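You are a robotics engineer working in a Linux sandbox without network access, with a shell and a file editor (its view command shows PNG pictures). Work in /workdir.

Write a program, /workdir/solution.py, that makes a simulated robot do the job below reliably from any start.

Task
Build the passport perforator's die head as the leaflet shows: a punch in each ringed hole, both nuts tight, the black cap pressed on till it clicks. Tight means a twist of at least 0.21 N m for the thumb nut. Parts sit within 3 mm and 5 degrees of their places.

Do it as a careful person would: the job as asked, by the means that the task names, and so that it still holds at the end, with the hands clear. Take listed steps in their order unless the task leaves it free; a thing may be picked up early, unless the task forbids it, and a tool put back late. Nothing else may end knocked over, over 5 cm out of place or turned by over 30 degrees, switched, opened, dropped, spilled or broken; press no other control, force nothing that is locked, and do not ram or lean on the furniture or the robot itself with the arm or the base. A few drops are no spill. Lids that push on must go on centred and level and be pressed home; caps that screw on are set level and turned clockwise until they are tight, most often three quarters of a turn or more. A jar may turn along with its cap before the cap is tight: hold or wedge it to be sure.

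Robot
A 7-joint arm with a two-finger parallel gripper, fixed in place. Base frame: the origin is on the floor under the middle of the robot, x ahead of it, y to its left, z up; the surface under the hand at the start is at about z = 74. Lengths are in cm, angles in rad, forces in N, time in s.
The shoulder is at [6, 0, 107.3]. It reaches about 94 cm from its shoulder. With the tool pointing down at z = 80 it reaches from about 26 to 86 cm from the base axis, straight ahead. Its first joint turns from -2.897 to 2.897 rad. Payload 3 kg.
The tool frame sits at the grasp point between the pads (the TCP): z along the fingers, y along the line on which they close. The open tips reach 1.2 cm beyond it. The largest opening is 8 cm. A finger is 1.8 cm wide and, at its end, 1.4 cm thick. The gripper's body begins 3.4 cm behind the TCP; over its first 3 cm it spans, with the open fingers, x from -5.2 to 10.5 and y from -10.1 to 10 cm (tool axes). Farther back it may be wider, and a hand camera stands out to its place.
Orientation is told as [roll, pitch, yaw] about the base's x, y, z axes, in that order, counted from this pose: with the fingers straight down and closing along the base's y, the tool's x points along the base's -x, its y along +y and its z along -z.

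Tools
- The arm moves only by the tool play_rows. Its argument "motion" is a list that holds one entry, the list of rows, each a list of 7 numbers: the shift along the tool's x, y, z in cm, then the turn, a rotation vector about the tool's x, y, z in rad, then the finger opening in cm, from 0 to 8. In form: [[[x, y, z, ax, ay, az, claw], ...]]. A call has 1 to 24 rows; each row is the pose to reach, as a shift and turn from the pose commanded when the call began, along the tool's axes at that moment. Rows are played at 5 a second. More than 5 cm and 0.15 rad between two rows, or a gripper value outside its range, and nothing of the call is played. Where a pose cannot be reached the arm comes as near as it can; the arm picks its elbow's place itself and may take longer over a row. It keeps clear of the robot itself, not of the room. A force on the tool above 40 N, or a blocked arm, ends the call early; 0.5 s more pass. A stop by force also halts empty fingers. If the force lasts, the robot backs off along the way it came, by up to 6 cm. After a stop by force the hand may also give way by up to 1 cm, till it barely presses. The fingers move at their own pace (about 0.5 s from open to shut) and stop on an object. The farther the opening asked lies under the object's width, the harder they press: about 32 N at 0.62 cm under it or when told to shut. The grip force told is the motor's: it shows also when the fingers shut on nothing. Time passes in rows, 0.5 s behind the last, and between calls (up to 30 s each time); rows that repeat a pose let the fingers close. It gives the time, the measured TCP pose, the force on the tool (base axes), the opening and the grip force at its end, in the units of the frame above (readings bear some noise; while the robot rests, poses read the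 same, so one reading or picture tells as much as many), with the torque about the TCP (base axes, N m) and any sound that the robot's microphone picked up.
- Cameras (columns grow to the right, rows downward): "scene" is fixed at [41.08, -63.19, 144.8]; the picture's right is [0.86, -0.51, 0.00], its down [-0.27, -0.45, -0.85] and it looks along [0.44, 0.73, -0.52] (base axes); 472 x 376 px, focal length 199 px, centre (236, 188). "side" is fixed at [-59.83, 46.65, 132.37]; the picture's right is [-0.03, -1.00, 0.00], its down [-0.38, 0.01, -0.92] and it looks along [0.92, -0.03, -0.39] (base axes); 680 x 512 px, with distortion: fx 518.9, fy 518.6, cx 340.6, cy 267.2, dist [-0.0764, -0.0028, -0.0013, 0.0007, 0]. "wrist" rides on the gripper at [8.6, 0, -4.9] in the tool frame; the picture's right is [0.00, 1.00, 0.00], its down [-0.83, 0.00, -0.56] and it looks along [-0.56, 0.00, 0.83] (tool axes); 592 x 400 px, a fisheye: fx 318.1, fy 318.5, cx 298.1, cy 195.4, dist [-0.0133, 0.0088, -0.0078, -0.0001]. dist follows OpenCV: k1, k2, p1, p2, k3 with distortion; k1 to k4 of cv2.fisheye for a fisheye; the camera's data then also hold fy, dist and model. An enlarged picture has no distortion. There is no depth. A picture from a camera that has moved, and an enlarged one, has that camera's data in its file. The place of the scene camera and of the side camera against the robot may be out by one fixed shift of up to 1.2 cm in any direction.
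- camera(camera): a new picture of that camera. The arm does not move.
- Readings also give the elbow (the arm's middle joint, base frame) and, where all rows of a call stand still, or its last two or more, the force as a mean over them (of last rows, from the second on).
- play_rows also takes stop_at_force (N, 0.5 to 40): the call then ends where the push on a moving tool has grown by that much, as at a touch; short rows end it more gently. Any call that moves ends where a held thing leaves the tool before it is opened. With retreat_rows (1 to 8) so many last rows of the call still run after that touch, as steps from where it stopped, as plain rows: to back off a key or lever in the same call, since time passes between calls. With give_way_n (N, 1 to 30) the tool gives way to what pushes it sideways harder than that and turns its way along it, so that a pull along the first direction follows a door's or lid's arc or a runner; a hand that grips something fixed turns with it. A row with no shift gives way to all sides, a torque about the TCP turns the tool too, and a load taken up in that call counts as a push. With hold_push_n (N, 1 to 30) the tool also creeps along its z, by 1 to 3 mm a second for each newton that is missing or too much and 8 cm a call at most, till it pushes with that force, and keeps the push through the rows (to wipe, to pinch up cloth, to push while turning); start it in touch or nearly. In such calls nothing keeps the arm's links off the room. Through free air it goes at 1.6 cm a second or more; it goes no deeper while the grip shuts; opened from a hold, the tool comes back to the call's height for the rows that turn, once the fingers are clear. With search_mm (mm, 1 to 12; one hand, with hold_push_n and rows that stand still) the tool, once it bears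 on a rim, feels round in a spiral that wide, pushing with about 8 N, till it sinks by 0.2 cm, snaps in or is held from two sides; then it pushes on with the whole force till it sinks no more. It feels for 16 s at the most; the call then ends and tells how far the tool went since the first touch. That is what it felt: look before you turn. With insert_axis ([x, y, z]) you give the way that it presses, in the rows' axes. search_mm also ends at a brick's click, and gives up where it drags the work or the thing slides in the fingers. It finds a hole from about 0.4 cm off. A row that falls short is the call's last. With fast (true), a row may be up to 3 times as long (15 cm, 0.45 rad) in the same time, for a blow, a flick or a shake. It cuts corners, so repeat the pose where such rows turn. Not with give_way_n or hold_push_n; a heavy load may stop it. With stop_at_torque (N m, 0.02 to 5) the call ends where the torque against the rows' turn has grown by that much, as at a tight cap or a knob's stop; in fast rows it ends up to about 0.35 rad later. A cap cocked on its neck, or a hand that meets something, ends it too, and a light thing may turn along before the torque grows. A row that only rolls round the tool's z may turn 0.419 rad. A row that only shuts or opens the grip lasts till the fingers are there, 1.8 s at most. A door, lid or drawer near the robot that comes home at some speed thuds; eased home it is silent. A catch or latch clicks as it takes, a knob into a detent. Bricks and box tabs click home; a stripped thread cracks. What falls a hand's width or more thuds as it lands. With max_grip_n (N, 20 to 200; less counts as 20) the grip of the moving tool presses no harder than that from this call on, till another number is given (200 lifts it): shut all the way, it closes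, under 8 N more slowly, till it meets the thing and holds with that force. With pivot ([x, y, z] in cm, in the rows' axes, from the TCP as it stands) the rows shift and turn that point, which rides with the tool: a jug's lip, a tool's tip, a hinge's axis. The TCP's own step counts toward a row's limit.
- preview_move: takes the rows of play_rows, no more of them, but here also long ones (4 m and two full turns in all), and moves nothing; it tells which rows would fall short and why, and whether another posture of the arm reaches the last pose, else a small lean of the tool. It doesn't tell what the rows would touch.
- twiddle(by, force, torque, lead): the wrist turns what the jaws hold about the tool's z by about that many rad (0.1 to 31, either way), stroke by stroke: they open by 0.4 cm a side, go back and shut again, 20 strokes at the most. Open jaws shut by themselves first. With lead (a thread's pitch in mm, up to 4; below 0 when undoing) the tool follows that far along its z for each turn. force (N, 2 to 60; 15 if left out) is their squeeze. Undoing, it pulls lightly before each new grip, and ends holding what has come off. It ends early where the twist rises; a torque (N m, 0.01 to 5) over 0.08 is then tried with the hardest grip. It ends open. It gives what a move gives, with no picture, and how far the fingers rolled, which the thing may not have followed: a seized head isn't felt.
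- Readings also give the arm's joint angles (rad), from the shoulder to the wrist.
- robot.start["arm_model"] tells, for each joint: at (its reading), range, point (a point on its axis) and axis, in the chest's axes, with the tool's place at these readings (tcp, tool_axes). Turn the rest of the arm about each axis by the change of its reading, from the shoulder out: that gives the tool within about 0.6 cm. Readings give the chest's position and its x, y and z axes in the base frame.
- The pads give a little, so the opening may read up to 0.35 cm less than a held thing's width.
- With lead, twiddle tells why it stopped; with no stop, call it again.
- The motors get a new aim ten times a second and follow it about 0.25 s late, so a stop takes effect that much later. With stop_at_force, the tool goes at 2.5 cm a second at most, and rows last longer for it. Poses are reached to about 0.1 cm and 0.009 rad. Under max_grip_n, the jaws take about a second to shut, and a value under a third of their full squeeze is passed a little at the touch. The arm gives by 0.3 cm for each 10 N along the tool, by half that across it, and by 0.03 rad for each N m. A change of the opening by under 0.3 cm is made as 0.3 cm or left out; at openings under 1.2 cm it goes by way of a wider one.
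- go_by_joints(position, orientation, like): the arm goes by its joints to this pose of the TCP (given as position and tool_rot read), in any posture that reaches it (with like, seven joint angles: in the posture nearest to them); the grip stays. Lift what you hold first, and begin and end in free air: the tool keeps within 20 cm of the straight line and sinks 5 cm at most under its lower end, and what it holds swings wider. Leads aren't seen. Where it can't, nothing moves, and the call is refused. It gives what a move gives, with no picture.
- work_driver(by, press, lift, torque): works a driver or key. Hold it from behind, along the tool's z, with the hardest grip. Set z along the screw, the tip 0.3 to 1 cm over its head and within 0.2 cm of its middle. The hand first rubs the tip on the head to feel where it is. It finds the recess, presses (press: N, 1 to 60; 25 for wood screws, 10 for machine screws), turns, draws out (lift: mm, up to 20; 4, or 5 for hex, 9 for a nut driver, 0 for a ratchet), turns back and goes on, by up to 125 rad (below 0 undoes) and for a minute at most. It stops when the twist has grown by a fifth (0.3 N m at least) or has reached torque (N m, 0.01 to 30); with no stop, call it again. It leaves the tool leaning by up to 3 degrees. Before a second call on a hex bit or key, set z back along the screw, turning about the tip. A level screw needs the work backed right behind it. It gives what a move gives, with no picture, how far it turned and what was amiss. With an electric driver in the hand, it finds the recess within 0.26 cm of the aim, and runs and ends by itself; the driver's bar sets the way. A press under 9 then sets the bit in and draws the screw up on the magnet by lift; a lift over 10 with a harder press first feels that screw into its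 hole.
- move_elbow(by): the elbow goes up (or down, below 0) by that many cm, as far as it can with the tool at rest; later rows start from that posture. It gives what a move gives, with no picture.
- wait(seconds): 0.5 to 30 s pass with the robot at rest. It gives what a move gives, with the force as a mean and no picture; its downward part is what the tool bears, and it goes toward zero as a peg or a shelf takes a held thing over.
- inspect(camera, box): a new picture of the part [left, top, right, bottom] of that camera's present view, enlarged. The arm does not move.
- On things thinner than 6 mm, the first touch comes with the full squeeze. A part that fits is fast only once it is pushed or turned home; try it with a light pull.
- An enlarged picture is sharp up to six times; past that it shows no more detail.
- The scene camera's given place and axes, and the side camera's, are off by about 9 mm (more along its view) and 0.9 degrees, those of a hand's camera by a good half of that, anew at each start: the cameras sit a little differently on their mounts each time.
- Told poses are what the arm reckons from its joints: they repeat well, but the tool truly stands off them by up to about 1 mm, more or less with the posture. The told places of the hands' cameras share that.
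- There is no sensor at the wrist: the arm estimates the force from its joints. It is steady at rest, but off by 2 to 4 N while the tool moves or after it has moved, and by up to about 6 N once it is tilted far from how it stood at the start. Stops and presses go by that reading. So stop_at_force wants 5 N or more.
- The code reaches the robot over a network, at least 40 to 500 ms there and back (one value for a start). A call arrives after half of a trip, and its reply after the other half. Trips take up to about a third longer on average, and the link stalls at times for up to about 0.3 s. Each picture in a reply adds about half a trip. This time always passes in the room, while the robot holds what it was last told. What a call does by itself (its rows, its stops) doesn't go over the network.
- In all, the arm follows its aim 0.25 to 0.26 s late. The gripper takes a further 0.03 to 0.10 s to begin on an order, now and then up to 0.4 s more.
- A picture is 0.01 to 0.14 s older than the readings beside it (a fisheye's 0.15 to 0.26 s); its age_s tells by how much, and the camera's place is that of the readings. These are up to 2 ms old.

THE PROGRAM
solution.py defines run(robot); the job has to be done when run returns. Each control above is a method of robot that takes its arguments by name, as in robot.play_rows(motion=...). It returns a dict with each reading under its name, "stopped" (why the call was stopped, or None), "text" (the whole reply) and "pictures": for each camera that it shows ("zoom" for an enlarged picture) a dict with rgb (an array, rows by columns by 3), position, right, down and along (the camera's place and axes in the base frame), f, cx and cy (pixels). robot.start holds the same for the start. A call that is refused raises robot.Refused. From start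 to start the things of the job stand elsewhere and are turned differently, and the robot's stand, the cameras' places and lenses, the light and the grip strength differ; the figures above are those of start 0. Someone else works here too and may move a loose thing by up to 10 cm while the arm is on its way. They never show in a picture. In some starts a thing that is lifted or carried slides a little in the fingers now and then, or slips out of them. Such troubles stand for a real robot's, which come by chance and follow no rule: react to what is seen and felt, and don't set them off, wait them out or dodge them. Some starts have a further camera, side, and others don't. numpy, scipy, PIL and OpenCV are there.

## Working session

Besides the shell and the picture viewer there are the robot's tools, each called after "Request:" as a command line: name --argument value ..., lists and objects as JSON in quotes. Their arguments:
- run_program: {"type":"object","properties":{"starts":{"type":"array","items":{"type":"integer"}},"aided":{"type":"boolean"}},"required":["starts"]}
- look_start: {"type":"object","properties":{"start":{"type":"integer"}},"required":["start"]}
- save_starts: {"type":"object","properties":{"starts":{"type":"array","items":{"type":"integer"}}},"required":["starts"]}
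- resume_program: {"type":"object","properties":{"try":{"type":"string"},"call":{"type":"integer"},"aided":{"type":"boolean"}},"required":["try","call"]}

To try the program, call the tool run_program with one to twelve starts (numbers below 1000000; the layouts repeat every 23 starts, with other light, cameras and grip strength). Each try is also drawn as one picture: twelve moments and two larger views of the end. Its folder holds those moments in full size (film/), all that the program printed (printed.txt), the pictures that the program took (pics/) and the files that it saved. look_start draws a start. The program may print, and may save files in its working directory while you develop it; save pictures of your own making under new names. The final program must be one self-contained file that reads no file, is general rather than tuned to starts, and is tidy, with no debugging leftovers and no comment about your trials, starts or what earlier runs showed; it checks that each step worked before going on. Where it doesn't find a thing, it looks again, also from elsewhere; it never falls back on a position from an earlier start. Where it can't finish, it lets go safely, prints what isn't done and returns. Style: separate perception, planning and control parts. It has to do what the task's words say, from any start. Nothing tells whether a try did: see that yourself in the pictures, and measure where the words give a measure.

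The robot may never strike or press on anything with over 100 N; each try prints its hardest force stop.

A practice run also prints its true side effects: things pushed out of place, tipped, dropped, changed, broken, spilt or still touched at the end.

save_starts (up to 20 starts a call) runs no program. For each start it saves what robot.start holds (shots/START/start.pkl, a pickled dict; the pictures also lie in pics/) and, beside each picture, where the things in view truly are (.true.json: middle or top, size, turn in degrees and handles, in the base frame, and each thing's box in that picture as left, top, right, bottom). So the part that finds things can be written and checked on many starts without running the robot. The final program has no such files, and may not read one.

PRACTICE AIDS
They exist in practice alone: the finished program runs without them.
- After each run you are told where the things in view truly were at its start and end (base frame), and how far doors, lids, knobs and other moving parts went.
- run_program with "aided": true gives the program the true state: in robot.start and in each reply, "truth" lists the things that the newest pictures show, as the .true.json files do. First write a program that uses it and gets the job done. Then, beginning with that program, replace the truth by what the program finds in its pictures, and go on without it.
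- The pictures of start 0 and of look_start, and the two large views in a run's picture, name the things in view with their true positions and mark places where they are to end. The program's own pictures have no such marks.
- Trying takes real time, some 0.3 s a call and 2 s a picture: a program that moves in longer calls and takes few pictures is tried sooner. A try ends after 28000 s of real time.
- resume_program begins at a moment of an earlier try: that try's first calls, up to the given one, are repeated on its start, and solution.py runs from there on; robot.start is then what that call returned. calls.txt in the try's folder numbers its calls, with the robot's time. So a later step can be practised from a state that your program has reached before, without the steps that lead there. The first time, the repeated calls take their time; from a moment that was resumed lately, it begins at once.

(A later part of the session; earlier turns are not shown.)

```bash
cd /workdir && cat dev/m0.py dev/x1.py && cat solution.py && cat tmp/lay.py tmp/mont.py
```

```text
"dev-only: bundle fit with free dimensions"
import sys; sys.path.insert(0,'/workdir/dev')
from xlib import *
from scipy.ndimage import gaussian_filter1d
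np.set_printoptions(precision=4,suppress=True,linewidth=200)
class Pose:
    def __init__(s,R=None,p=None): s.R=np.eye(3) if R is None else np.asarray(R,float); s.p=np.zeros(3) if p is None else np.asarray(p,float)
    def __matmul__(s,o): return Pose(s.R@o.R,s.R@o.p+s.p)
    def inv(s): return Pose(s.R.T,-s.R.T@s.p)
    def __call__(s,P): return np.asarray(P)@s.R.T+s.p
def step(v): return Pose(Rot.from_rotvec(v[3:6]).as_matrix(),v[:3])
NOM=Pose(np.array([[0,1,0],[-.8269,0,-.5624],[-.5624,0,.8269]]).T,[8.6,0,-4.82]); NOM.R=Rot.from_matrix(NOM.R).as_matrix()
class View:
    def __init__(s,pic,usetool=False,lin=1):
        s.pic=pic; s.f=pic['f']; s.c=np.array([pic['cx'],pic['cy']])
        s.told=Pose(Rot.from_matrix(np.array([pic['right'],pic['down'],pic['along']]).T).as_matrix(),pic['position'])
        if usetool: s.told=Pose(pic['R'],pic['p'])@NOM
        s.img=cv2.GaussianBlur((pic['rgb'].astype(np.float32)/255)**lin,(0,0),0.7)
    def proj(s,Pc): return Pc[:,:2]/Pc[:,2:]*s.f+s.c
def circle(r,z,x=0,y=0,n=32):
    a=np.arange(n)*2*np.pi/n; return np.c_[x+r*np.cos(a),y+r*np.sin(a),np.full(n,z)],np.c_[-np.sin(a),np.cos(a),np.zeros(n)]
def seg(a,b,n=20):
    a=np.array(a,float);b=np.array(b,float); t=(np.arange(n)+.5)/n; return a+t[:,None]*(b-a),np.tile((b-a)/np.linalg.norm(b-a),(n,1))
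def rect(hx,hy,z):
    c=[(hx,hy,z),(-hx,hy,z),(-hx,-hy,z),(hx,-hy,z)]; return [seg(c[i],c[(i+1)%4],40 if i%2==0 else 16) for i in range(4)]
def sides(r,z0,z1,eye,x=0,y=0,n=16):
    d=eye[:2]-[x,y]; a=np.arctan2(d[1],d[0]); b=np.arccos(min(1,r/np.linalg.norm(d)))
    return [seg((x+r*np.cos(a+k*b),y+r*np.sin(a+k*b),z0),(x+r*np.cos(a+k*b),y+r*np.sin(a+k*b),z1),n) for k in(-1,1)]
def hidden(P,eye,cyls,boxes=(),tol=0.01):
    D=eye-P; out=np.zeros(len(P),bool)
    def slab(i,lo,hi):
        d=np.where(abs(D[:,i])<1e-9,1e-9,D[:,i]); a=(lo-P[:,i])/d; b=(hi-P[:,i])/d; return np.minimum(a,b),np.maximum(a,b)
    for x,y,r,z0,z1 in cyls:
        lo,hi=slab(2,z0+tol,z1-tol); q=P[:,:2]-[x,y]; A=(D[:,:2]**2).sum(1)+1e-12; B=(q*D[:,:2]).sum(1); dis=B*B-A*((q*q).sum(1)-(r-tol)**2); sq=np.sqrt(np.maximum(dis,0))
        out|=(dis>0)&(np.maximum(np.maximum(lo,(-B-sq)/A),0)<np.minimum(hi,(-B+sq)/A))
    for l,h in boxes:
        S=[slab(i,l[i]+tol,h[i]-tol) for i in range(3)]; out|=np.maximum(np.max([a for a,b in S],0),0)<np.min([b for a,b in S],0)
    return out
def match(v,T,P,Tn,rng):
    Pc=T(P); u=v.proj(Pc); t=v.proj(T(P+0.01*Tn))-u; t/=np.linalg.norm(t,axis=1)[:,None]+1e-12; n=np.c_[-t[:,1],t[:,0]]
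    L=max(3,rng*v.f/np.median(Pc[:,2])); s=np.arange(-np.ceil(L)-2,np.ceil(L)+2.1,.5)
    pr=0
    for k in(-1,0,1):
        X=(u+k*t-OFF)[:,None]+s[None,:,None]*n[:,None]; pr=pr+cv2.remap(v.img,X[...,0].astype('f4'),X[...,1].astype('f4'),cv2.INTER_CUBIC,borderMode=cv2.BORDER_REPLICATE)/3
    g=np.linalg.norm(gaussian_filter1d(pr,1.5,axis=1,order=1),axis=2)*2
    pk=(g[:,1:-1]>=g[:,:-2])&(g[:,1:-1]>g[:,2:]); sc=pk*np.sqrt(g[:,1:-1])*np.exp(-.5*(s[1:-1]/(L*.6))**2); i=sc.argmax(1)+1; r=np.arange(len(P))
    a,b,c=g[r,i-1],g[r,i],g[r,i+1]; d=s[i]+.25*(a-c)/np.minimum(a-2*b+c,-1e-9)
    ok=(sc.max(1)>0)&(b>0.008)&(u.min(1)>4)&(u.max(1)<588)
    return ok,n,u+d[:,None]*n
OFF=0.0
def bundle(items,x0,frames,rngs,verbose=True,prior=None):
    "items: (view index, model(x,eye)->(P,T,cyls,boxes), pose(x)); frames(x,i)->camera pose"
    x=np.array(x0,float)
    for rng in rngs:
        C=[]
        for v,model,pose in items:
            T=frames(x,v).inv()@pose(x); eye=T.inv().p; P,Tn,cy,bx=model(x,eye); ok,n,tg=match(v,T,P,Tn,rng); ok&=~hidden(P,eye,cy,bx); C.append((ok,n[ok],tg[ok],eye))
        def res(x,split=False):
            o=[]
            for (v,model,pose),(ok,n,tg,eye) in zip(items,C):
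                T=frames(x,v).inv()@pose(x); o.append(((v.proj(T(model(x,eye)[0][ok]))-tg)*n).sum(1))
            return o if split else np.concatenate(o+[(x-x0)*0.01 if prior is None else (x-x0)/prior])
        sc=max(.3,rng*8)
        for it in range(3):
            r=res(x); J=np.array([(res(x+1e-5*e)-r)/1e-5 for e in np.eye(len(x))]).T; w=1/(1+(r/sc)**2); w[-len(x):]=1
            x=x-np.linalg.solve(J.T@(J*w[:,None]),J.T@(w*r))
    if verbose: print('median px',[round(float(np.median(abs(o))),2) for o in res(x,True)])
    return x
def cat(L): return np.vstack([a for a,b in L]),np.vstack([b for a,b in L])
def draw(items,x,frames,out,cols=3,sc=1):
    sys.path.insert(0,'/workdir/tmp'); from mont import mont; from PIL import Image
    ims=[]
    for v,model,pose in items:
        T=frames(x,v).inv()@pose(x); eye=T.inv().p; P,Tn,cy,bx=model(x,eye); im=v.pic['rgb'].copy()
        for u in v.proj(T(P[~hidden(P,eye,cy,bx)]))-OFF: cv2.circle(im,(int(u[0]*16),int(u[1]*16)),14,(0,255,255),-1,cv2.LINE_AA,4)
        ims.append(Image.fromarray(im))
    mont(ims,out,cols,sc)
from m0 import *
M0=NOM@step(np.array([-0.154,0.566,0.2842,0.0113,-0.0043,-0.0054]))
def plate(t,grid,rings):
    L=rect(8.3,2.8,t)
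    for i in range(-2,3):
        for j in(-1,0,1):
            if grid: L.append(circle(.325,t,i*2.1,j*1.8,16))
            if (i+j)%2 and rings: L+= [circle(.462,t,i*2.1,j*1.8,20),circle(.754,t,i*2.1,j*1.8,24)]
    L+=[circle(.445,t,k*7,0,24) for k in(-1,1)]
    P,T=cat(L); return lambda x,e:(P,T,[],[])
def punch(x,e): return *cat([circle(.3,.2),circle(.64,2.8),circle(.59,3.8)]+sides(.3,.2,2.8,e)+sides(.64,2.8,3.8,e)),[(0,0,.3,.2,2.8),(0,0,.64,2.8,3.8)],[]
def spring(x,e): return *cat([circle(1,0),circle(1,2.5),circle(.45,2.5)]+sides(1,0,2.5,e)),[(0,0,1,0,2.5)],[]
def nut(x,e): return *cat([circle(1.415,.5,n=50),circle(1.415,1.5,n=50),circle(.425,1.5)]+sides(1.415,.5,1.5,e)),[(0,0,1.415,.5,1.5)],[]
def cap(x,e): return *cat([circle(1.4,0),circle(1.4,1.6)]+sides(1.4,0,1.6,e)),[(0,0,1.4,0,1.6)],[]
def shoe(x,e):
    L=rect(8.95,3.95,1.8)
    for k in(-1,1): L+=[circle(.39,1.8,k*7),circle(.39,8.85,k*7),circle(.3,9,k*7),circle(.39,7.33,k*7)]+sides(.39,1.8,8.85,e,k*7,n=30)
    return *cat(L),[(k*7,0,.39,1.8,8.85) for k in(-1,1)],[]
MOD={'die plate':plate(.6,1,0),'punch holder':plate(1,1,1),'backing plate':plate(.6,0,0),'die punch':punch,'urethane spring':spring,'thumb nut':nut,'cap':cap,'die shoe':shoe}
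def fit(name,pose,pics,prior,rngs=(.25,.15,.1,.05,.03)):
    V=[View(p,True) for p in pics]
    x=bundle([(v,MOD[name],lambda x:pose@step(x)) for v in V],np.zeros(6),lambda x,v:Pose(v.pic['R'],v.pic['p'])@M0,rngs,prior=np.array(prior))
    return pose@step(x)
FLAT=(1,1,.005,1e-5,1e-5,1e-5); FREE=(1,)*6
def tp(a): return Pose(a.R,a.p)
def travel(a,T,z=91,claw=None):
    if a.p[2]<z-.5: a.line(np.r_[a.p[:2],z])
    if claw is not None: a.claw=claw
    a.line(np.r_[T.p[:2],max(z,T.p[2])],T.R,step=4.9); return a.line(T.p,T.R)
def up(T,h): return Pose(T.R,T.p+[0,0,h])
import sys; sys.path.insert(0,'/workdir/dev')
from x1 import *
def run(robot):
    a=Arm(robot); a.claw=0
    def P(tag,r): print(tag,r['position'],r['tool_rot'],r['ft_force'],r['wrist_torque'],r['finger_gap'],r['finger_force'],r['stopped'],[l for l in r['text'].split('\n') if ':' not in l or l.split(':')[0] in('fingers rolled','strokes','sound')],flush=True)
    def nuts(): print('   nut',[(t['centre'],t['yaw'],t['tilt']) for t in things(a.truth,'thumb nut') if t['centre'][0]<70])
    try:
        n=20; rows=[]
        for k in range(1,n+1):
            r=.18*min(1,k/12)*(k<n); v=a.R.T@[r*np.cos(k*.8),r*np.sin(k*.8),-.15]; rows.append([*map(float,v),0,0,0,0])
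        P('wiggle',a.upd(robot.play_rows(motion=[rows])))
        P('down',a.line(a.p-[0,0,.5],step=.2,stop_at_force=8))
        a.grip(3.5,4); a.line(a.p+[0,0,12]); pic=a.zoom([41.6,42.2,81],11,'after'); print(things(a.truth,'backing plate'))
        G=Pose(None,[59.2,23.8,74]); yaw=.4; h=1.65; g=Pose(toolR(yaw),G([0,0,h]))
        travel(a,up(g,5),claw=4.2); G=fit('thumb nut',G,[a.zoom(G([0,0,1.5]),3.5,'nut')],FLAT)
        g=Pose(toolR(yaw),G([0,0,h])); a.line(g.p,g.R); a.fine(g.p,g.R); P('close',a.grip(0,4)); H=tp(a).inv()@G; H.p[1]=0
        top=np.array([36.53,47.05,83]); t0=Pose(toolR(2.9),top+[0,0,h+1.5]); a.line(a.p+[0,0,14]); a.line([45,40,90],toolR(1.6)); travel(a,t0,z=89)
        MOD['post']=lambda x,e:(*cat([circle(.39,-.15),circle(.3,0)]+sides(.39,-1.4,-.15,e,n=30)),[(0,0,.39,-3,-.15)],[])
        pic=a.zoom(tp(a)([0,0,3]),3,'held'); Q=fit('post',Pose(None,top),[pic],FLAT); H2=tp(a).inv()@fit('thumb nut',tp(a)@H,[pic],(.02,.02,.005,.01,.01,1e-5),(.1,.05,.03)); print('post',Q.p,'in hand',H2.p)
        t0.p=Q.p+[0,0,.4]-t0.R@H2.p; a.fine(t0.p,t0.R); P('at',a.last); print(t0.p)
        P('set',a.line(t0.p-[0,0,1.6],step=.2,stop_at_force=6)); a.zoom(tp(a)([0,0,1.5]),3,'set'); nuts()
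        P('turn',a.upd(robot.play_rows(motion=[[[0,0,0,0,0,.3*k,0] for k in range(1,11)]],hold_push_n=5))); nuts()
        P('turn',a.upd(robot.play_rows(motion=[[[0,0,0,0,0,.3*k,0] for k in range(1,8)]],hold_push_n=5))); a.zoom(tp(a)([0,0,1.5]),3,'turned'); nuts()
        for k in range(4):
            r=a.upd(robot.twiddle(by=20,lead=1.25,torque=.3)); P('tw',r); a.zoom(tp(a)([0,0,1.5]),3,'nut'); nuts()
            if r['stopped']: break
    finally: a.save()
import json,pickle,glob,numpy as np
for s in range(30):
    d=pickle.load(open(f'shots/{s}/start.pkl','rb'))
    th={}
    for c in ['scene','wrist','side']:
        try: j=json.load(open(f'shots/{s}/pics/000_{c}.true.json'))
        except: continue
        for t in j['things']: th[(t['name'],tuple(t['centre']))]=t
    print('==',s,d['position'],d['tool_rot'],list(d['pictures']), np.round(d['pictures']['scene']['position']))
    for k,t in sorted(th.items()):
        if t['name'] in('die shoe','die plate','punch holder','backing plate'): print('   ',t['name'],t['centre'],t['size'],t['yaw'],t['tilt'],t['foot_top_z'])
    for n in set(k[0] for k in th)-{'die shoe','die plate','punch holder','backing plate'}:
        print('   ',n,[tuple(k[1][:2])+((t['tilt'],) if t['tilt'] else ()) for k,t in th.items() if k[0]==n],[t['size'] for k,t in th.items() if k[0]==n][0])
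import sys
from PIL import Image, ImageDraw
def mont(files,out,cols,scale=1.0,labels=None):
    ims=[Image.open(f).convert('RGB') if isinstance(f,str) else f for f in files]
    ims=[i.resize((int(i.width*scale),int(i.height*scale)),Image.LANCZOS) for i in ims]
    w=max(i.width for i in ims);h=max(i.height for i in ims)
    rows=(len(ims)+cols-1)//cols
    M=Image.new('RGB',(w*cols,h*rows))
    for k,i in enumerate(ims):
        M.paste(i,((k%cols)*w,(k//cols)*h))
        ImageDraw.Draw(M).text(((k%cols)*w+3,(k//cols)*h+3),str(labels[k] if labels else k),fill=(255,255,0))
    M.save(out)
if __name__=='__main__':
    mont(sys.argv[4:],sys.argv[1],int(sys.argv[2]),float(sys.argv[3]),[f.split('/')[-1] for f in sys.argv[4:]])
```

View /workdir/start0/pics/000_scene.png

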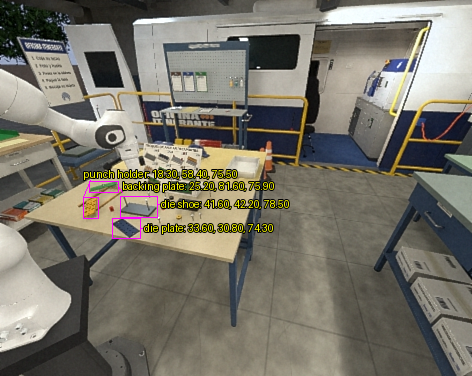

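View /workdir/start0/pics/000_wrist.png

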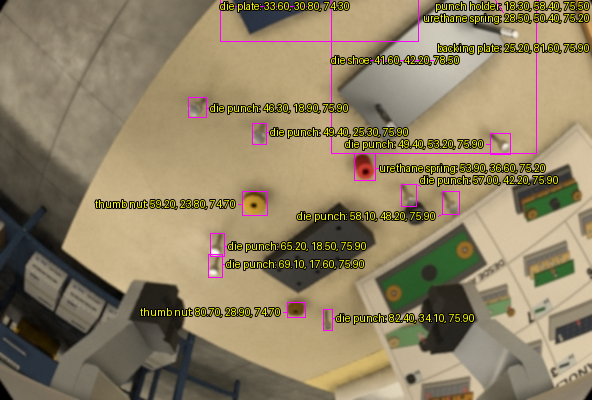

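```bash
cd /workdir && python tmp/lay.py | head -230 | cut -c1-260; cat runs/010_start0/printed.txt | cut -c1-400
```

```text
== 0 [44.98, 29.48, 101.73] [0.0, 0.0, 0.0] ['scene', 'wrist', 'side'] [ 41. -63. 145.]
    backing plate [25.2, 81.6, 75.9] [16.6, 5.6, 1.7] -8.0 7 [74.0, 77.8]
    die plate [33.6, 30.8, 74.3] [16.6, 5.6, 0.6] -66.0 0 [74.0, 74.6]
    die shoe [41.6, 42.2, 78.5] [18.0, 8.0, 9.0] 136.0 0 [74.0, 83.0]
    punch holder [18.3, 58.4, 75.5] [16.6, 5.6, 1.0] 86.0 12 [74.4, 76.6]
    urethane spring [(28.5, 50.4), (53.9, 36.6)] [2.0, 2.0, 2.5]
    thumb nut [(80.7, 28.9), (59.2, 23.8)] [2.8, 2.8, 1.5]
    die punch [(65.2, 18.5), (49.4, 53.2), (58.1, 48.2), (69.1, 17.6), (49.4, 25.3), (46.3, 18.9), (82.4, 34.1), (57.0, 42.2)] [1.3, 1.3, 3.8]
== 1 [25.17, 38.98, 104.32] [0.0, -0.002, 0.002] ['scene', 'wrist', 'side'] [ 40. -48. 145.]
    backing plate [3.2, 70.7, 76.2] [16.6, 5.6, 1.7] 136.0 0 [75.4, 77.1]
    die plate [7.5, 53.9, 75.1] [16.6, 5.6, 0.6] 43.0 17 [74.0, 76.2]
    die shoe [24.6, 44.4, 78.5] [18.0, 8.0, 9.0] -178.0 0 [74.0, 83.0]
    punch holder [12.6, 71.2, 75.9] [16.6, 5.6, 1.0] -45.0 0 [75.4, 76.4]
    urethane spring [(42.5, 14.6), (34.6, 56.4)] [2.0, 2.0, 2.5]
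    thumb nut [(48.1, 26.1), (62.5, 24.0)] [2.8, 2.8, 1.5]
    die punch [(64.2, 34.8), (60.1, 31.1), (70.5, 42.0), (74.3, 50.4), (33.7, 24.0), (41.2, 36.5), (46.5, 36.1), (33.4, 64.6)] [1.3, 1.3, 3.8]
== 2 [45.6, 26.86, 107.76] [0.0, 0.0, 0.0] ['scene', 'wrist', 'side'] [ 22.  64. 144.]
    backing plate [33.7, 64.6, 76.2] [16.6, 5.6, 1.7] -37.0 0 [75.4, 77.1]
    die plate [20.8, 47.3, 75.1] [16.6, 5.6, 0.6] 93.0 6 [74.0, 76.2]
    die shoe [49.7, 37.4, 78.5] [18.0, 8.0, 9.0] -148.0 0 [74.0, 83.0]
    punch holder [28.5, 57.5, 75.9] [16.6, 5.6, 1.0] -37.0 0 [75.4, 76.4]
    urethane spring [(58.2, 18.6), (52.2, 14.0)] [2.0, 2.0, 2.5]
    thumb nut [(58.5, 32.7), (65.4, 14.9)] [2.8, 2.8, 1.5]
    die punch [(75.8, 7.2), (49.2, 53.8), (41.3, 43.8), (40.1, 21.2), (78.4, 10.0), (68.9, 33.6), (52.8, 26.2), (61.4, 21.6)] [1.3, 1.3, 3.8]
== 3 [9.0, 43.47, 101.04] [0.0, 0.0, 0.0] ['scene', 'wrist', 'side'] [ 40.  64. 144.]
    backing plate [27.4, 77.7, 76.2] [16.6, 5.6, 1.7] -10.0 0 [75.4, 77.1]
    die plate [20.0, 58.4, 75.6] [16.6, 5.6, 0.6] -32.0 17 [74.0, 77.2]
    die shoe [39.7, 35.7, 78.5] [18.0, 8.0, 9.0] -116.0 0 [74.0, 83.0]
    punch holder [34.4, 48.5, 74.5] [16.6, 5.6, 1.0] 56.0 0 [74.0, 75.0]
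    urethane spring [(44.5, 56.9), (60.7, 13.2)] [2.0, 2.0, 2.5]
    thumb nut [(50.4, 22.1), (54.6, 43.8)] [2.8, 2.8, 1.5]
    die punch [(59.4, 45.1), (73.0, 21.9), (80.8, 40.7), (68.8, 18.0), (51.3, 32.6), (67.8, 39.9), (58.1, 21.6), (49.9, 28.0)] [1.3, 1.3, 3.8]
== 4 [17.35, 44.51, 98.32] [0.0, 0.0, 0.0] ['scene', 'wrist', 'side'] [ 40.  50. 144.]
    backing plate [34.8, 66.5, 76.2] [16.6, 5.6, 1.7] -49.0 0 [75.4, 77.1]
    die plate [37.4, 31.6, 74.3] [16.6, 5.6, 0.6] -94.0 0 [74.0, 74.6]
    die shoe [46.4, 43.6, 78.5] [18.0, 8.0, 9.0] 132.0 0 [74.0, 83.0]
    punch holder [25.0, 58.4, 75.9] [16.6, 5.6, 1.0] -69.0 0 [75.4, 76.4]
    strike cap [(49.4, 16.6)] [2.8, 2.8, 1.9]
    urethane spring [(52.8, 52.1), (54.3, 48.1)] [2.0, 2.0, 2.5]
    thumb nut [(56.1, 22.3), (53.0, 11.0)] [2.8, 2.8, 1.5]
    die punch [(28.9, 39.8), (82.9, 18.5), (81.6, 25.4), (71.0, 20.3), (55.5, 28.5), (62.4, 46.0), (74.0, 23.7)] [1.3, 1.3, 3.8]
== 5 [18.91, 38.74, 103.83] [0.0, 0.0, 0.0] ['scene', 'wrist', 'side'] [ 39.  64. 144.]
    backing plate [53.5, 55.2, 75.8] [16.6, 5.6, 1.7] -44.0 7 [74.0, 77.6]
    die plate [27.0, 37.7, 74.3] [16.6, 5.6, 0.6] -54.0 0 [74.0, 74.6]
    die shoe [57.0, 34.5, 78.5] [18.0, 8.0, 9.0] -39.0 0 [74.0, 83.0]
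    punch holder [43.3, 75.6, 74.5] [16.6, 5.6, 1.0] 25.0 0 [74.0, 75.0]
    urethane spring [(55.3, 9.4), (83.5, 27.1)] [2.0, 2.0, 2.5]
    thumb nut [(65.3, 15.4), (75.9, 9.3)] [2.8, 2.8, 1.5]
    die punch [(65.3, 25.3), (43.7, 36.0), (69.1, 34.2), (73.8, -1.9), (53.3, 15.5), (58.9, 19.0), (65.1, 39.8), (49.8, 24.3)] [1.3, 1.3, 3.8]
== 6 [36.36, 9.37, 107.75] [-0.004, 0.0, 0.0] ['scene', 'wrist', 'side'] [  6.  64. 128.]
    backing plate [35.8, 79.5, 75.6] [16.6, 5.6, 1.7] 57.0 12 [74.0, 77.3]
    die plate [10.7, 62.9, 75.0] [16.6, 5.6, 0.6] 101.0 15 [74.0, 76.1]
    die shoe [38.9, 50.0, 78.5] [18.0, 8.0, 9.0] 94.0 0 [74.0, 83.0]
    punch holder [21.7, 69.8, 75.9] [16.6, 5.6, 1.0] -42.0 0 [75.4, 76.4]
    urethane spring [(38.1, 33.3), (78.7, 40.6)] [2.0, 2.0, 2.5]
    thumb nut [(61.0, 24.6), (62.4, 14.3)] [2.8, 2.8, 1.5]
    die punch [(59.2, 45.9), (58.4, 7.0), (47.2, 35.6), (54.8, 15.3), (71.5, 16.1), (55.1, 27.3), (55.9, 43.8), (55.1, 51.8)] [1.3, 1.3, 3.8]
== 7 [46.55, -13.51, 98.75] [0.0, 0.002, 0.002] ['scene', 'wrist', 'side'] [ 23.  64. 128.]
    backing plate [40.5, 54.5, 76.2] [16.6, 5.6, 1.7] -72.0 6 [74.4, 77.9]
    die plate [24.4, 46.7, 75.6] [16.6, 5.6, 0.6] 107.0 9 [74.0, 77.2]
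    die shoe [47.9, 28.8, 78.5] [18.0, 8.0, 9.0] 65.0 0 [74.0, 83.0]
    punch holder [31.8, 56.8, 75.9] [16.6, 5.6, 1.0] -72.0 0 [75.4, 76.4]
    urethane spring [(64.0, 3.8), (57.4, 21.2)] [2.0, 2.0, 2.5]
    thumb nut [(56.8, 10.7), (83.0, 0.8)] [2.8, 2.8, 1.5]
    die punch [(81.8, 16.0), (53.0, 46.5), (75.6, -2.0), (57.8, 51.0), (50.4, 18.0), (60.2, 34.4), (90.9, 18.7), (64.4, 35.3)] [1.3, 1.3, 3.8]
== 8 [35.33, 43.44, 106.68] [0.0, 0.0, 0.0] ['scene', 'wrist', 'side'] [  6.  50. 128.]
    backing plate [31.6, 71.3, 76.1] [16.6, 5.6, 1.7] -42.0 8 [74.0, 78.1]
    die plate [19.6, 45.2, 75.2] [16.6, 5.6, 0.6] 87.0 19 [74.0, 76.4]
    die shoe [43.3, 38.9, 78.5] [18.0, 8.0, 9.0] 132.0 0 [74.0, 83.0]
    punch holder [28.6, 59.3, 75.9] [16.6, 5.6, 1.0] -56.0 0 [75.4, 76.4]
    urethane spring [(50.7, 49.6), (55.6, 8.9)] [2.0, 2.0, 2.5]
    thumb nut [(33.6, 33.7), (51.6, 25.6)] [2.8, 2.8, 1.5]
    die punch [(88.8, 26.2), (57.4, 36.2), (58.8, 26.2), (57.0, 41.2), (68.8, 3.5), (45.9, 26.1), (45.1, 16.9), (59.8, 29.7)] [1.3, 1.3, 3.8]
== 9 [47.02, 12.39, 99.5] [0.0, 0.0, -0.002] ['scene', 'wrist', 'side'] [  6.  64. 144.]
    backing plate [19.9, 63.3, 74.8] [16.6, 5.6, 1.7] 135.0 0 [74.0, 75.7]
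    die plate [29.7, 81.7, 75.3] [16.6, 5.6, 0.6] 126.0 7 [74.0, 76.7]
    die shoe [52.6, 59.0, 78.5] [18.0, 8.0, 9.0] -45.0 0 [74.0, 83.0]
    punch holder [41.4, 54.1, 74.5] [16.6, 5.6, 1.0] 129.0 0 [74.0, 75.0]
    urethane spring [(73.8, 49.0), (56.6, 35.7)] [2.0, 2.0, 2.5]
    thumb nut [(60.8, 42.6), (82.5, 26.0)] [2.8, 2.8, 1.5]
    die punch [(34.4, 45.3), (44.9, 33.4), (62.9, 49.8), (48.1, 35.5), (60.0, 18.7), (77.7, 24.8), (56.2, 24.8), (52.7, 31.6)] [1.3, 1.3, 3.8]
== 10 [46.68, -7.01, 107.67] [-0.002, 0.003, 0.005] ['scene', 'wrist', 'side'] [ 22.  49. 144.]
    backing plate [42.9, 71.5, 75.1] [16.6, 5.6, 1.7] 80.0 2 [74.0, 76.2]
    die plate [18.9, 50.1, 74.5] [16.6, 5.6, 0.6] 150.0 3 [74.0, 75.0]
    die shoe [47.9, 22.1, 78.5] [18.0, 8.0, 9.0] -144.0 0 [74.0, 83.0]
    punch holder [40.3, 39.6, 74.5] [16.6, 5.6, 1.0] 165.0 0 [74.0, 75.0]
    urethane spring [(73.5, -3.1), (49.1, 46.6)] [2.0, 2.0, 2.5]
    thumb nut [(66.2, 17.4), (63.4, 11.9)] [2.8, 2.8, 1.5]
    die punch [(67.5, 9.6), (62.8, 21.2), (57.1, 14.2), (57.7, 31.5), (82.2, 33.8), (73.7, 4.2), (61.2, 34.4), (77.4, 13.1)] [1.3, 1.3, 3.8]
== 11 [38.85, 16.07, 102.51] [0.0, 0.0, -0.002] ['scene', 'wrist', 'side'] [ 23.  64. 128.]
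    backing plate [32.0, 72.3, 75.9] [16.6, 5.6, 1.7] -104.0 6 [74.3, 77.5]
    die plate [20.2, 66.2, 75.7] [16.6, 5.6, 0.6] -52.0 0 [75.4, 76.0]
    die shoe [41.9, 54.9, 78.5] [18.0, 8.0, 9.0] -29.0 0 [74.0, 83.0]
    punch holder [32.7, 47.2, 74.5] [16.6, 5.6, 1.0] 131.0 0 [74.0, 75.0]
    urethane spring [(71.6, 23.9), (77.8, 21.8)] [2.0, 2.0, 2.5]
    thumb nut [(53.8, 44.9), (46.9, 28.4)] [2.8, 2.8, 1.5]
    die punch [(58.7, 59.5), (49.6, 64.6), (57.6, 39.1), (68.1, 16.5), (54.9, 50.4), (49.2, 35.4), (52.6, 24.7), (55.0, 33.2)] [1.3, 1.3, 3.8]
== 12 [41.89, 24.52, 101.47] [-0.002, -0.002, 0.007] ['scene', 'wrist', 'side'] [  6.  64. 128.]
    backing plate [15.3, 84.2, 75.6] [16.6, 5.6, 1.7] -156.0 16 [74.0, 77.2]
    die plate [1.6, 59.6, 75.3] [16.6, 5.6, 0.6] -177.0 9 [74.0, 76.7]
    die shoe [39.7, 45.7, 78.5] [18.0, 8.0, 9.0] -61.0 0 [74.0, 83.0]
    punch holder [10.1, 69.4, 75.9] [16.6, 5.6, 1.0] -55.0 0 [75.4, 76.4]
    urethane spring [(31.9, 22.7), (42.8, 30.6)] [2.0, 2.0, 2.5]
    thumb nut [(62.1, 33.8), (47.0, 14.7)] [2.8, 2.8, 1.5]
    die punch [(25.7, 26.5), (70.4, 37.0), (74.4, 29.5), (18.3, 34.9), (30.0, 37.7), (37.2, 31.1), (22.3, 24.9), (29.4, 28.3)] [1.3, 1.3, 3.8]
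== 13 [3.55, 53.84, 108.07] [0.0, 0.002, 0.0] ['scene', 'wrist', 'side'] [ 22.  64. 144.]
    backing plate [11.9, 82.9, 76.2] [16.6, 5.6, 1.7] 125.0 0 [75.3, 77.1]
    die plate [-0.6, 60.8, 75.3] [16.6, 5.6, 0.6] 27.0 16 [74.0, 76.7]
    die shoe [33.4, 52.5, 78.5] [18.0, 8.0, 9.0] 140.0 0 [74.0, 83.0]
    punch holder [13.7, 45.5, 74.5] [16.6, 5.6, 1.0] 38.0 0 [74.0, 75.0]
    urethane spring [(36.3, 38.4), (62.8, 39.7)] [2.0, 2.0, 2.5]
    thumb nut [(56.6, 16.3), (53.4, 10.9)] [2.8, 2.8, 1.5]
    die punch [(17.4, 40.4), (24.6, 46.0), (21.5, 35.0), (66.2, 26.8), (39.5, 41.2), (58.4, 20.6), (45.9, 17.1), (41.0, 11.3)] [1.3, 1.3, 3.8]
== 14 [53.11, 1.63, 104.77] [0.002, 0.0, 0.0] ['scene', 'wrist', 'side'] [  7. -49. 145.]
    backing plate [84.0, 37.4, 75.1] [16.6, 5.6, 1.7] 30.0 1 [74.0, 76.1]
    die plate [59.8, 30.8, 75.4] [16.6, 5.6, 0.6] -123.0 7 [74.0, 76.8]
    die shoe [66.0, 9.8, 78.5] [18.0, 8.0, 9.0] -88.0 0 [74.0, 83.0]
    punch holder [51.4, 7.2, 74.5] [16.6, 5.6, 1.0] -5.0 0 [74.0, 75.0]
    urethane spring [(58.2, -8.0), (49.6, -0.4)] [2.0, 2.0, 2.5]
    thumb nut [(50.3, -9.9), (76.0, 1.2)] [2.8, 2.8, 1.5]
    die punch [(79.4, -22.8), (85.6, -20.3), (60.6, -45.7), (50.7, -23.3), (77.9, -42.8), (54.8, -13.1), (58.6, -13.4), (72.8, -39.2)] [1.3, 1.3, 3.8]
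== 15 [42.2, -6.95, 101.26] [0.0, -0.002, -0.002] ['scene', 'wrist', 'side'] [ 40.  64. 144.]
    backing plate [35.9, 67.6, 76.1] [16.6, 5.6, 1.7] -167.0 12 [74.0, 78.3]
    die plate [19.9, 42.0, 74.3] [16.6, 5.6, 0.6] 111.0 0 [74.0, 74.6]
    die shoe [47.4, 35.0, 78.5] [18.0, 8.0, 9.0] -54.0 0 [74.0, 83.0]
    punch holder [39.1, 24.8, 74.5] [16.6, 5.6, 1.0] 144.0 0 [74.0, 75.0]
    urethane spring [(57.5, 15.2), (51.6, 8.5)] [2.0, 2.0, 2.5]
    thumb nut [(80.9, -11.3), (45.0, 13.4)] [2.8, 2.8, 1.5]
    die punch [(72.0, 5.7), (64.7, 1.8), (57.6, 22.5), (68.0, 9.6), (52.2, 17.8), (56.1, 38.1), (64.4, 23.1), (80.8, 3.5)] [1.3, 1.3, 3.8]
== 16 [38.56, 29.45, 108.45] [0.0, 0.0, 0.0] ['scene', 'wrist', 'side'] [  7.  65. 128.]
    backing plate [28.6, 77.1, 76.0] [16.6, 5.6, 1.7] 10.0 9 [74.0, 77.9]
    die plate [16.6, 47.0, 74.3] [16.6, 5.6, 0.6] 128.0 0 [74.0, 74.6]
    die shoe [38.3, 42.4, 78.5] [18.0, 8.0, 9.0] -32.0 0 [74.0, 83.0]
    punch holder [32.6, 25.8, 74.5] [16.6, 5.6, 1.0] 123.0 0 [74.0, 75.0]
    urethane spring [(26.9, 38.1), (40.2, 17.5)] [2.0, 2.0, 2.5]
    thumb nut [(49.9, 24.7), (50.1, 17.9)] [2.8, 2.8, 1.5]
    die punch [(29.0, 55.1), (74.8, 37.2), (55.9, 38.1), (52.9, 9.3), (48.3, 32.1), (75.7, 15.3), (56.9, 13.0), (61.1, 15.1)] [1.3, 1.3, 3.8]
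== 17 [46.2, 7.46, 107.32] [0.002, 0.0, -0.002] ['scene', 'wrist', 'side'] [ 22.  64. 144.]
    backing plate [1.8, 76.5, 75.9] [16.6, 5.6, 1.7] -39.0 7 [74.0, 77.8]
    die plate [10.0, 56.7, 75.1] [16.6, 5.6, 0.6] 22.0 9 [74.0, 76.2]
    die shoe [34.9, 51.7, 78.5] [18.0, 8.0, 9.0] -46.0 0 [74.0, 83.0]
    punch holder [20.0, 44.8, 74.5] [16.6, 5.6, 1.0] 57.0 0 [74.0, 75.0]
    urethane spring [(43.0, 20.0), (44.1, 29.8)] [2.0, 2.0, 2.5]
    thumb nut [(31.6, 31.5), (28.9, 40.7)] [2.8, 2.8, 1.5]
    die punch [(61.7, 28.2), (40.2, 56.5), (59.0, 46.0), (21.4, 69.1), (55.0, 24.3), (73.8, 35.8), (50.5, 26.0), (40.6, 39.7)] [1.3, 1.3, 3.8]
== 18 [47.07, 12.94, 102.92] [0.0, 0.0, 0.0] ['scene', 'wrist', 'side'] [ 23.  50. 128.]
    backing plate [44.2, 75.5, 75.1] [16.6, 5.6, 1.7] 77.0 2 [74.0, 76.1]
    die plate [20.3, 50.7, 74.6] [16.6, 5.6, 0.6] 80.0 2 [74.0, 75.1]
    die shoe [58.8, 45.3, 78.5] [18.0, 8.0, 9.0] 131.0 0 [74.0, 83.0]
    punch holder [31.3, 62.9, 75.9] [16.6, 5.6, 1.0] -56.0 0 [75.4, 76.4]
    urethane spring [(42.7, 46.9), (48.6, 28.4)] [2.0, 2.0, 2.5]
    thumb nut [(50.9, 16.2), (74.3, 8.9)] [2.8, 2.8, 1.5]
    die punch [(55.1, 29.6), (82.0, 2.0), (82.2, 14.5), (48.8, 33.9), (66.8, 23.4), (87.0, 19.3), (52.7, 34.9), (62.5, 17.4)] [1.3, 1.3, 3.8]
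== 19 [50.26, 5.43, 100.73] [0.0, 0.0, 0.0] ['scene', 'wrist', 'side'] [  6.  64. 144.]
    backing plate [29.6, 80.6, 75.9] [16.6, 5.6, 1.7] 138.0 7 [74.0, 77.8]
    die plate [28.0, 46.2, 74.3] [16.6, 5.6, 0.6] 35.0 0 [74.0, 74.6]
    die shoe [44.7, 42.5, 78.5] [18.0, 8.0, 9.0] -144.0 0 [74.0, 83.0]
    punch holder [30.8, 67.7, 75.9] [16.6, 5.6, 1.0] -41.0 0 [75.4, 76.4]
    urethane spring [(50.7, 56.7), (50.6, 31.2)] [2.0, 2.0, 2.5]
    thumb nut [(66.8, 11.7), (59.0, 29.5)] [2.8, 2.8, 1.5]
    die punch [(33.4, 28.4), (56.1, 12.4), (82.9, 11.1), (76.0, 33.5), (76.0, 17.8), (62.9, 35.2), (46.8, 28.7), (56.7, 36.6)] [1.3, 1.3, 3.8]
== 20 [47.14, -11.54, 98.25] [0.0, -0.002, 0.0] ['scene', 'wrist', 'side'] [  6.  63. 128.]
    backing plate [44.7, 31.1, 74.8] [16.6, 5.6, 1.7] 140.0 0 [74.0, 75.7]
    die plate [23.9, 37.4, 74.3] [16.6, 5.6, 0.6] -33.0 0 [74.0, 74.6]
    die shoe [47.9, 44.0, 78.5] [18.0, 8.0, 9.0] 143.0 0 [74.0, 83.0]
    punch holder [33.2, 57.1, 75.9] [16.6, 5.6, 1.0] -11.0 0 [75.4, 76.4]
    urethane spring [(39.3, 22.4), (53.6, 6.2)] [2.0, 2.0, 2.5]
    thumb nut [(53.5, 22.6), (92.4, 14.4)] [2.8, 2.8, 1.5]
    die punch [(35.6, 20.4), (80.7, 16.7), (48.4, 18.3), (60.6, 6.9), (62.4, 12.6), (65.4, 33.8), (64.4, 8.3), (73.3, 9.7)] [1.3, 1.3, 3.8]
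== 21 [45.85, -3.87, 103.19] [0.0, 0.002, 0.002] ['scene', 'wrist', 'side'] [ 22. -63. 129.]
    backing plate [29.7, 71.5, 74.8] [16.6, 5.6, 1.7] -14.0 0 [74.0, 75.7]
    die plate [14.5, 43.7, 75.1] [16.6, 5.6, 0.6] 143.0 16 [74.0, 76.1]
    die shoe [41.7, 43.7, 78.5] [18.0, 8.0, 9.0] 141.0 0 [74.0, 83.0]
    punch holder [24.1, 55.1, 75.9] [16.6, 5.6, 1.0] -37.0 0 [75.4, 76.4]
    urethane spring [(30.6, 26.7), (36.8, 19.2)] [2.0, 2.0, 2.5]
    thumb nut [(72.1, 30.6), (84.7, 21.5)] [2.8, 2.8, 1.5]
    die punch [(39.6, 25.7), (79.3, 24.0), (46.1, 23.4), (59.1, 36.6), (51.3, 13.2), (59.7, 15.6), (83.2, 14.1), (51.1, 28.4)] [1.3, 1.3, 3.8]
== 22 [28.37, 47.91, 107.11] [0.003, 0.003, -0.002] ['scene', 'wrist', 'side'] [ 40. -63. 145.]
    backing plate [43.5, 62.2, 75.8] [16.6, 5.6, 1.7] -155.0 13 [74.0, 77.5]
    die plate [39.5, 28.9, 75.0] [16.6, 5.6, 0.6] -113.0 15 [74.0, 76.1]
    die shoe [56.9, 36.0, 78.5] [18.0, 8.0, 9.0] -46.0 0 [74.0, 83.0]
    punch holder [32.9, 52.5, 75.9] [16.6, 5.6, 1.0] -62.0 0 [75.4, 76.4]
    strike cap [(70.7, -1.3)] [2.8, 2.8, 1.9]
    urethane spring [(49.8, 17.0), (70.0, 30.8)] [2.0, 2.0, 2.5]
    thumb nut [(45.6, 34.4, 19), (60.4, 10.6)] [2.8, 2.8, 1.5]
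    die punch [(83.7, 24.8), (46.9, 48.7), (74.7, 3.2), (43.0, 19.9), (51.7, 12.9), (62.6, 40.7), (69.2, 4.1)] [1.3, 1.3, 3.8]
== 23 [38.32, 40.79, 106.74] [0.0, 0.0, 0.0] ['scene', 'wrist', 'side'] [ 40. -63. 145.]
    backing plate [25.2, 81.6, 75.9] [16.6, 5.6, 1.7] -8.0 7 [74.0, 77.8]
    die plate [33.6, 30.8, 74.3] [16.6, 5.6, 0.6] -66.0 0 [74.0, 74.6]
    die shoe [41.6, 42.2, 78.5] [18.0, 8.0, 9.0] 136.0 0 [74.0, 83.0]
    punch holder [18.3, 58.4, 75.5] [16.6, 5.6, 1.0] 86.0 12 [74.4, 76.6]
    urethane spring [(28.5, 50.4), (53.9, 36.6)] [2.0, 2.0, 2.5]
    thumb nut [(80.7, 28.9), (59.2, 23.8)] [2.8, 2.8, 1.5]
    die punch [(65.2, 18.5), (49.4, 53.2), (58.1, 48.2), (69.1, 17.6), (49.4, 25.3), (46.3, 18.9), (82.4, 34.1), (57.0, 42.2)] [1.3, 1.3, 3.8]
== 24 [19.64, 34.86, 100.22] [0.002, 0.0, 0.0] ['scene', 'wrist', 'side'] [ 40.  50. 144.]
    backing plate [3.2, 70.7, 76.2] [16.6, 5.6, 1.7] 136.0 0 [75.4, 77.1]
    die plate [7.5, 53.9, 75.1] [16.6, 5.6, 0.6] 43.0 17 [74.0, 76.2]
    die shoe [24.6, 44.4, 78.5] [18.0, 8.0, 9.0] -178.0 0 [74.0, 83.0]
    punch holder [12.6, 71.2, 75.9] [16.6, 5.6, 1.0] -45.0 0 [75.4, 76.4]
    urethane spring [(42.5, 14.6), (34.6, 56.4)] [2.0, 2.0, 2.5]
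    thumb nut [(48.1, 26.1), (62.5, 24.0)] [2.8, 2.8, 1.5]
    die punch [(64.2, 34.8), (60.1, 31.1), (70.5, 42.0), (74.3, 50.4), (33.7, 24.0), (41.2, 36.5), (46.5, 36.1), (33.4, 64.6)] [1.3, 1.3, 3.8]
== 25 [41.03, 31.4, 104.42] [0.0, 0.0, 0.0] ['scene', 'wrist', 'side'] [ 39. -48. 145.]
    backing plate [33.7, 64.6, 76.2] [16.6, 5.6, 1.7] -37.0 0 [75.4, 77.1]
    die plate [20.8, 47.3, 75.1] [16.6, 5.6, 0.6] 93.0 6 [74.0, 76.2]
    die shoe [49.7, 37.4, 78.5] [18.0, 8.0, 9.0] -148.0 0 [74.0, 83.0]
    punch holder [28.5, 57.5, 75.9] [16.6, 5.6, 1.0] -37.0 0 [75.4, 76.4]
    urethane spring [(58.2, 18.6), (52.2, 14.0)] [2.0, 2.0, 2.5]
    thumb nut [(58.5, 32.7), (65.4, 14.9)] [2.8, 2.8, 1.5]
    die punch [(75.8, 7.2), (49.2, 53.8), (41.3, 43.8), (40.1, 21.2), (78.4, 10.0), (68.9, 33.6), (52.8, 26.2), (61.4, 21.6)] [1.3, 1.3, 3.8]
== 26 [41.67, 24.81, 105.65] [0.0, -0.001, 0.0] ['scene', 'wrist', 'side'] [ 23. -48. 144.]
    backing plate [27.4, 77.7, 76.2] [16.6, 5.6, 1.7] -10.0 0 [75.4, 77.1]
    die plate [20.0, 58.4, 75.6] [16.6, 5.6, 0.6] -32.0 17 [74.0, 77.2]
    die shoe [39.7, 35.7, 78.5] [18.0, 8.0, 9.0] -116.0 0 [74.0, 83.0]
    punch holder [34.4, 48.5, 74.5] [16.6, 5.6, 1.0] 56.0 0 [74.0, 75.0]
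    urethane spring [(44.4, 56.9), (60.7, 13.2)] [2.0, 2.0, 2.5]
    thumb nut [(50.4, 22.1), (54.6, 43.8)] [2.8, 2.8, 1.5]
    die punch [(59.4, 45.1), (73.0, 21.9), (80.8, 40.7), (68.7, 18.0), (51.3, 32.6), (67.8, 39.9), (58.1, 21.6), (49.9, 28.0)] [1.3, 1.3, 3.8]
== 27 [32.76, 37.29, 107.6] [0.0, 0.0, 0.0] ['scene', 'wrist', 'side'] [  7.  65. 128.]
    backing plate [34.7, 66.5, 76.2] [16.6, 5.6, 1.7] -49.0 0 [75.4, 77.1]
    die plate [37.4, 31.6, 74.3] [16.6, 5.6, 0.6] -94.0 0 [74.0, 74.6]
    die shoe [46.4, 43.6, 78.5] [18.0, 8.0, 9.0] 132.0 0 [74.0, 83.0]
    punch holder [25.0, 58.4, 75.9] [16.6, 5.6, 1.0] -69.0 0 [75.4, 76.4]
    urethane spring [(52.8, 52.2), (54.3, 48.1)] [2.0, 2.0, 2.5]
    thumb nut [(56.1, 22.3), (53.0, 11.0)] [2.8, 2.8, 1.5]
    die punch [(28.9, 39.8), (82.9, 18.6), (81.6, 25.4), (47.2, 63.5), (71.0, 20.4), (55.5, 28.5), (62.4, 46.0), (74.0, 23.7)] [1.3, 1.3, 3.8]
== 28 [40.93, 1.8, 104.86] [0.0, 0.0, 0.002] ['scene', 'wrist', 'side'] [  7.  50. 144.]
    backing plate [53.5, 55.2, 75.8] [16.6, 5.6, 1.7] -44.0 7 [74.0, 77.6]
    die plate [27.0, 37.7, 74.3] [16.6, 5.6, 0.6] -54.0 0 [74.0, 74.6]
    die shoe [57.0, 34.5, 78.5] [18.0, 8.0, 9.0] -39.0 0 [74.0, 83.0]
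wiggle [41.48, 41.99, 83.33] [0.002, -0.288, 0.705] [1.2, 1.2, -4.6] [0.05, 0.24, -0.08] 1.56 32.2 None []
down [41.53, 42.03, 83.12] [0.002, -0.288, 0.705] [1.9, -0.2, -3.2] [0.14, 0.15, -0.05] 1.56 31.7 stopped in row 3: the force on the tool changed by as much as was asked; the commanded pose now lies on the row's line, as far along as the tool got []
[{'name': 'backing plate', 'centre': [41.7, 42.1, 81.7], 'size': [16.6, 5.6, 1.7], 'yaw': -44.0, 'tilt': 0, 'foot_top_z': [80.9, 82.6]}]
median px [1.18]
close [59.29, 23.86, 75.67] [0.005, 0.003, 0.397] [2.3, 1.1, 0.5] [-0.3, 0.17, -0.08] 2.67 32.2 None []
median px [0.63]
median px [0.81]
post [36.5051 47.0274 83.0004] in hand [ 0.0295 -0.0003  1.6654]
at [36.49, 47.01, 85.12] [-0.002, 0.0, 2.901] [1.9, -0.2, -0.1] [-0.01, 0.24, -0.03] 2.67 32.4 None []
[36.4763 47.0342 85.0658]
set [36.45, 47.08, 83.87] [-0.002, 0.0, 2.901] [1.2, -0.2, -0.6] [-0.01, 0.17, 0.1] 2.67 31.8 stopped in row 8: the force on the tool changed by as much as was asked; the commanded pose now lies on the row's line, as far along as the tool got []
   nut [([36.6, 47.0, 83.0], -87.0, 0)]
turn [36.6, 47.02, 83.81] [-0.003, -0.008, -0.103] [1.4, -2.0, 3.4] [-0.08, 0.1, -0.03] 2.67 32.1 None []
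   nut [([36.6, 47.0, 82.9], 101.0, 0)]
turn [36.12, 47.01, 83.9] [-0.004, -0.002, -1.843] [-8.2, -4.1, 0.4] [-0.07, 0.1, -0.15] 2.67 32.1 None []
   nut [([36.2, 47.2, 82.9], -1.0, 0)]
tw [36.17, 47.22, 83.6] [0.004, -0.005, -1.496] [1.1, 0.2, -0.6] [-0.2, 0.16, -0.16] 4.2 0.1 None ['fingers rolled: 15.359', 'strokes: 6']
   nut [([36.2, 47.2, 82.6], -160.0, 0)]
tw [36.15, 47.19, 83.39] [-0.009, -0.003, -1.334] [0.9, -0.4, -0.6] [-0.07, 0.06, -0.14] 4.2 0.1 None ['fingers rolled: 15.533', 'strokes: 6']
   nut [([36.2, 47.2, 82.2], 29.0, 0)]
tw [36.14, 47.16, 83.1] [-0.002, 0.011, -0.136] [0.9, 1.0, 0.1] [-0.27, 0.21, -0.07] 4.17 0.1 None ['fingers rolled: 11.362', 'strokes: 6']
   nut [([36.2, 47.2, 82.0], 67.0, 0)]
tw [36.14, 47.05, 83.03] [-0.005, 0.0, -1.358] [0.7, -1.3, 1.0] [-0.02, 0.07, -0.05] 4.23 0.0 None ['fingers rolled: 13.788', 'strokes: 5']
   nut [([36.1, 47.1, 82.0], 20.0, 0)]
```

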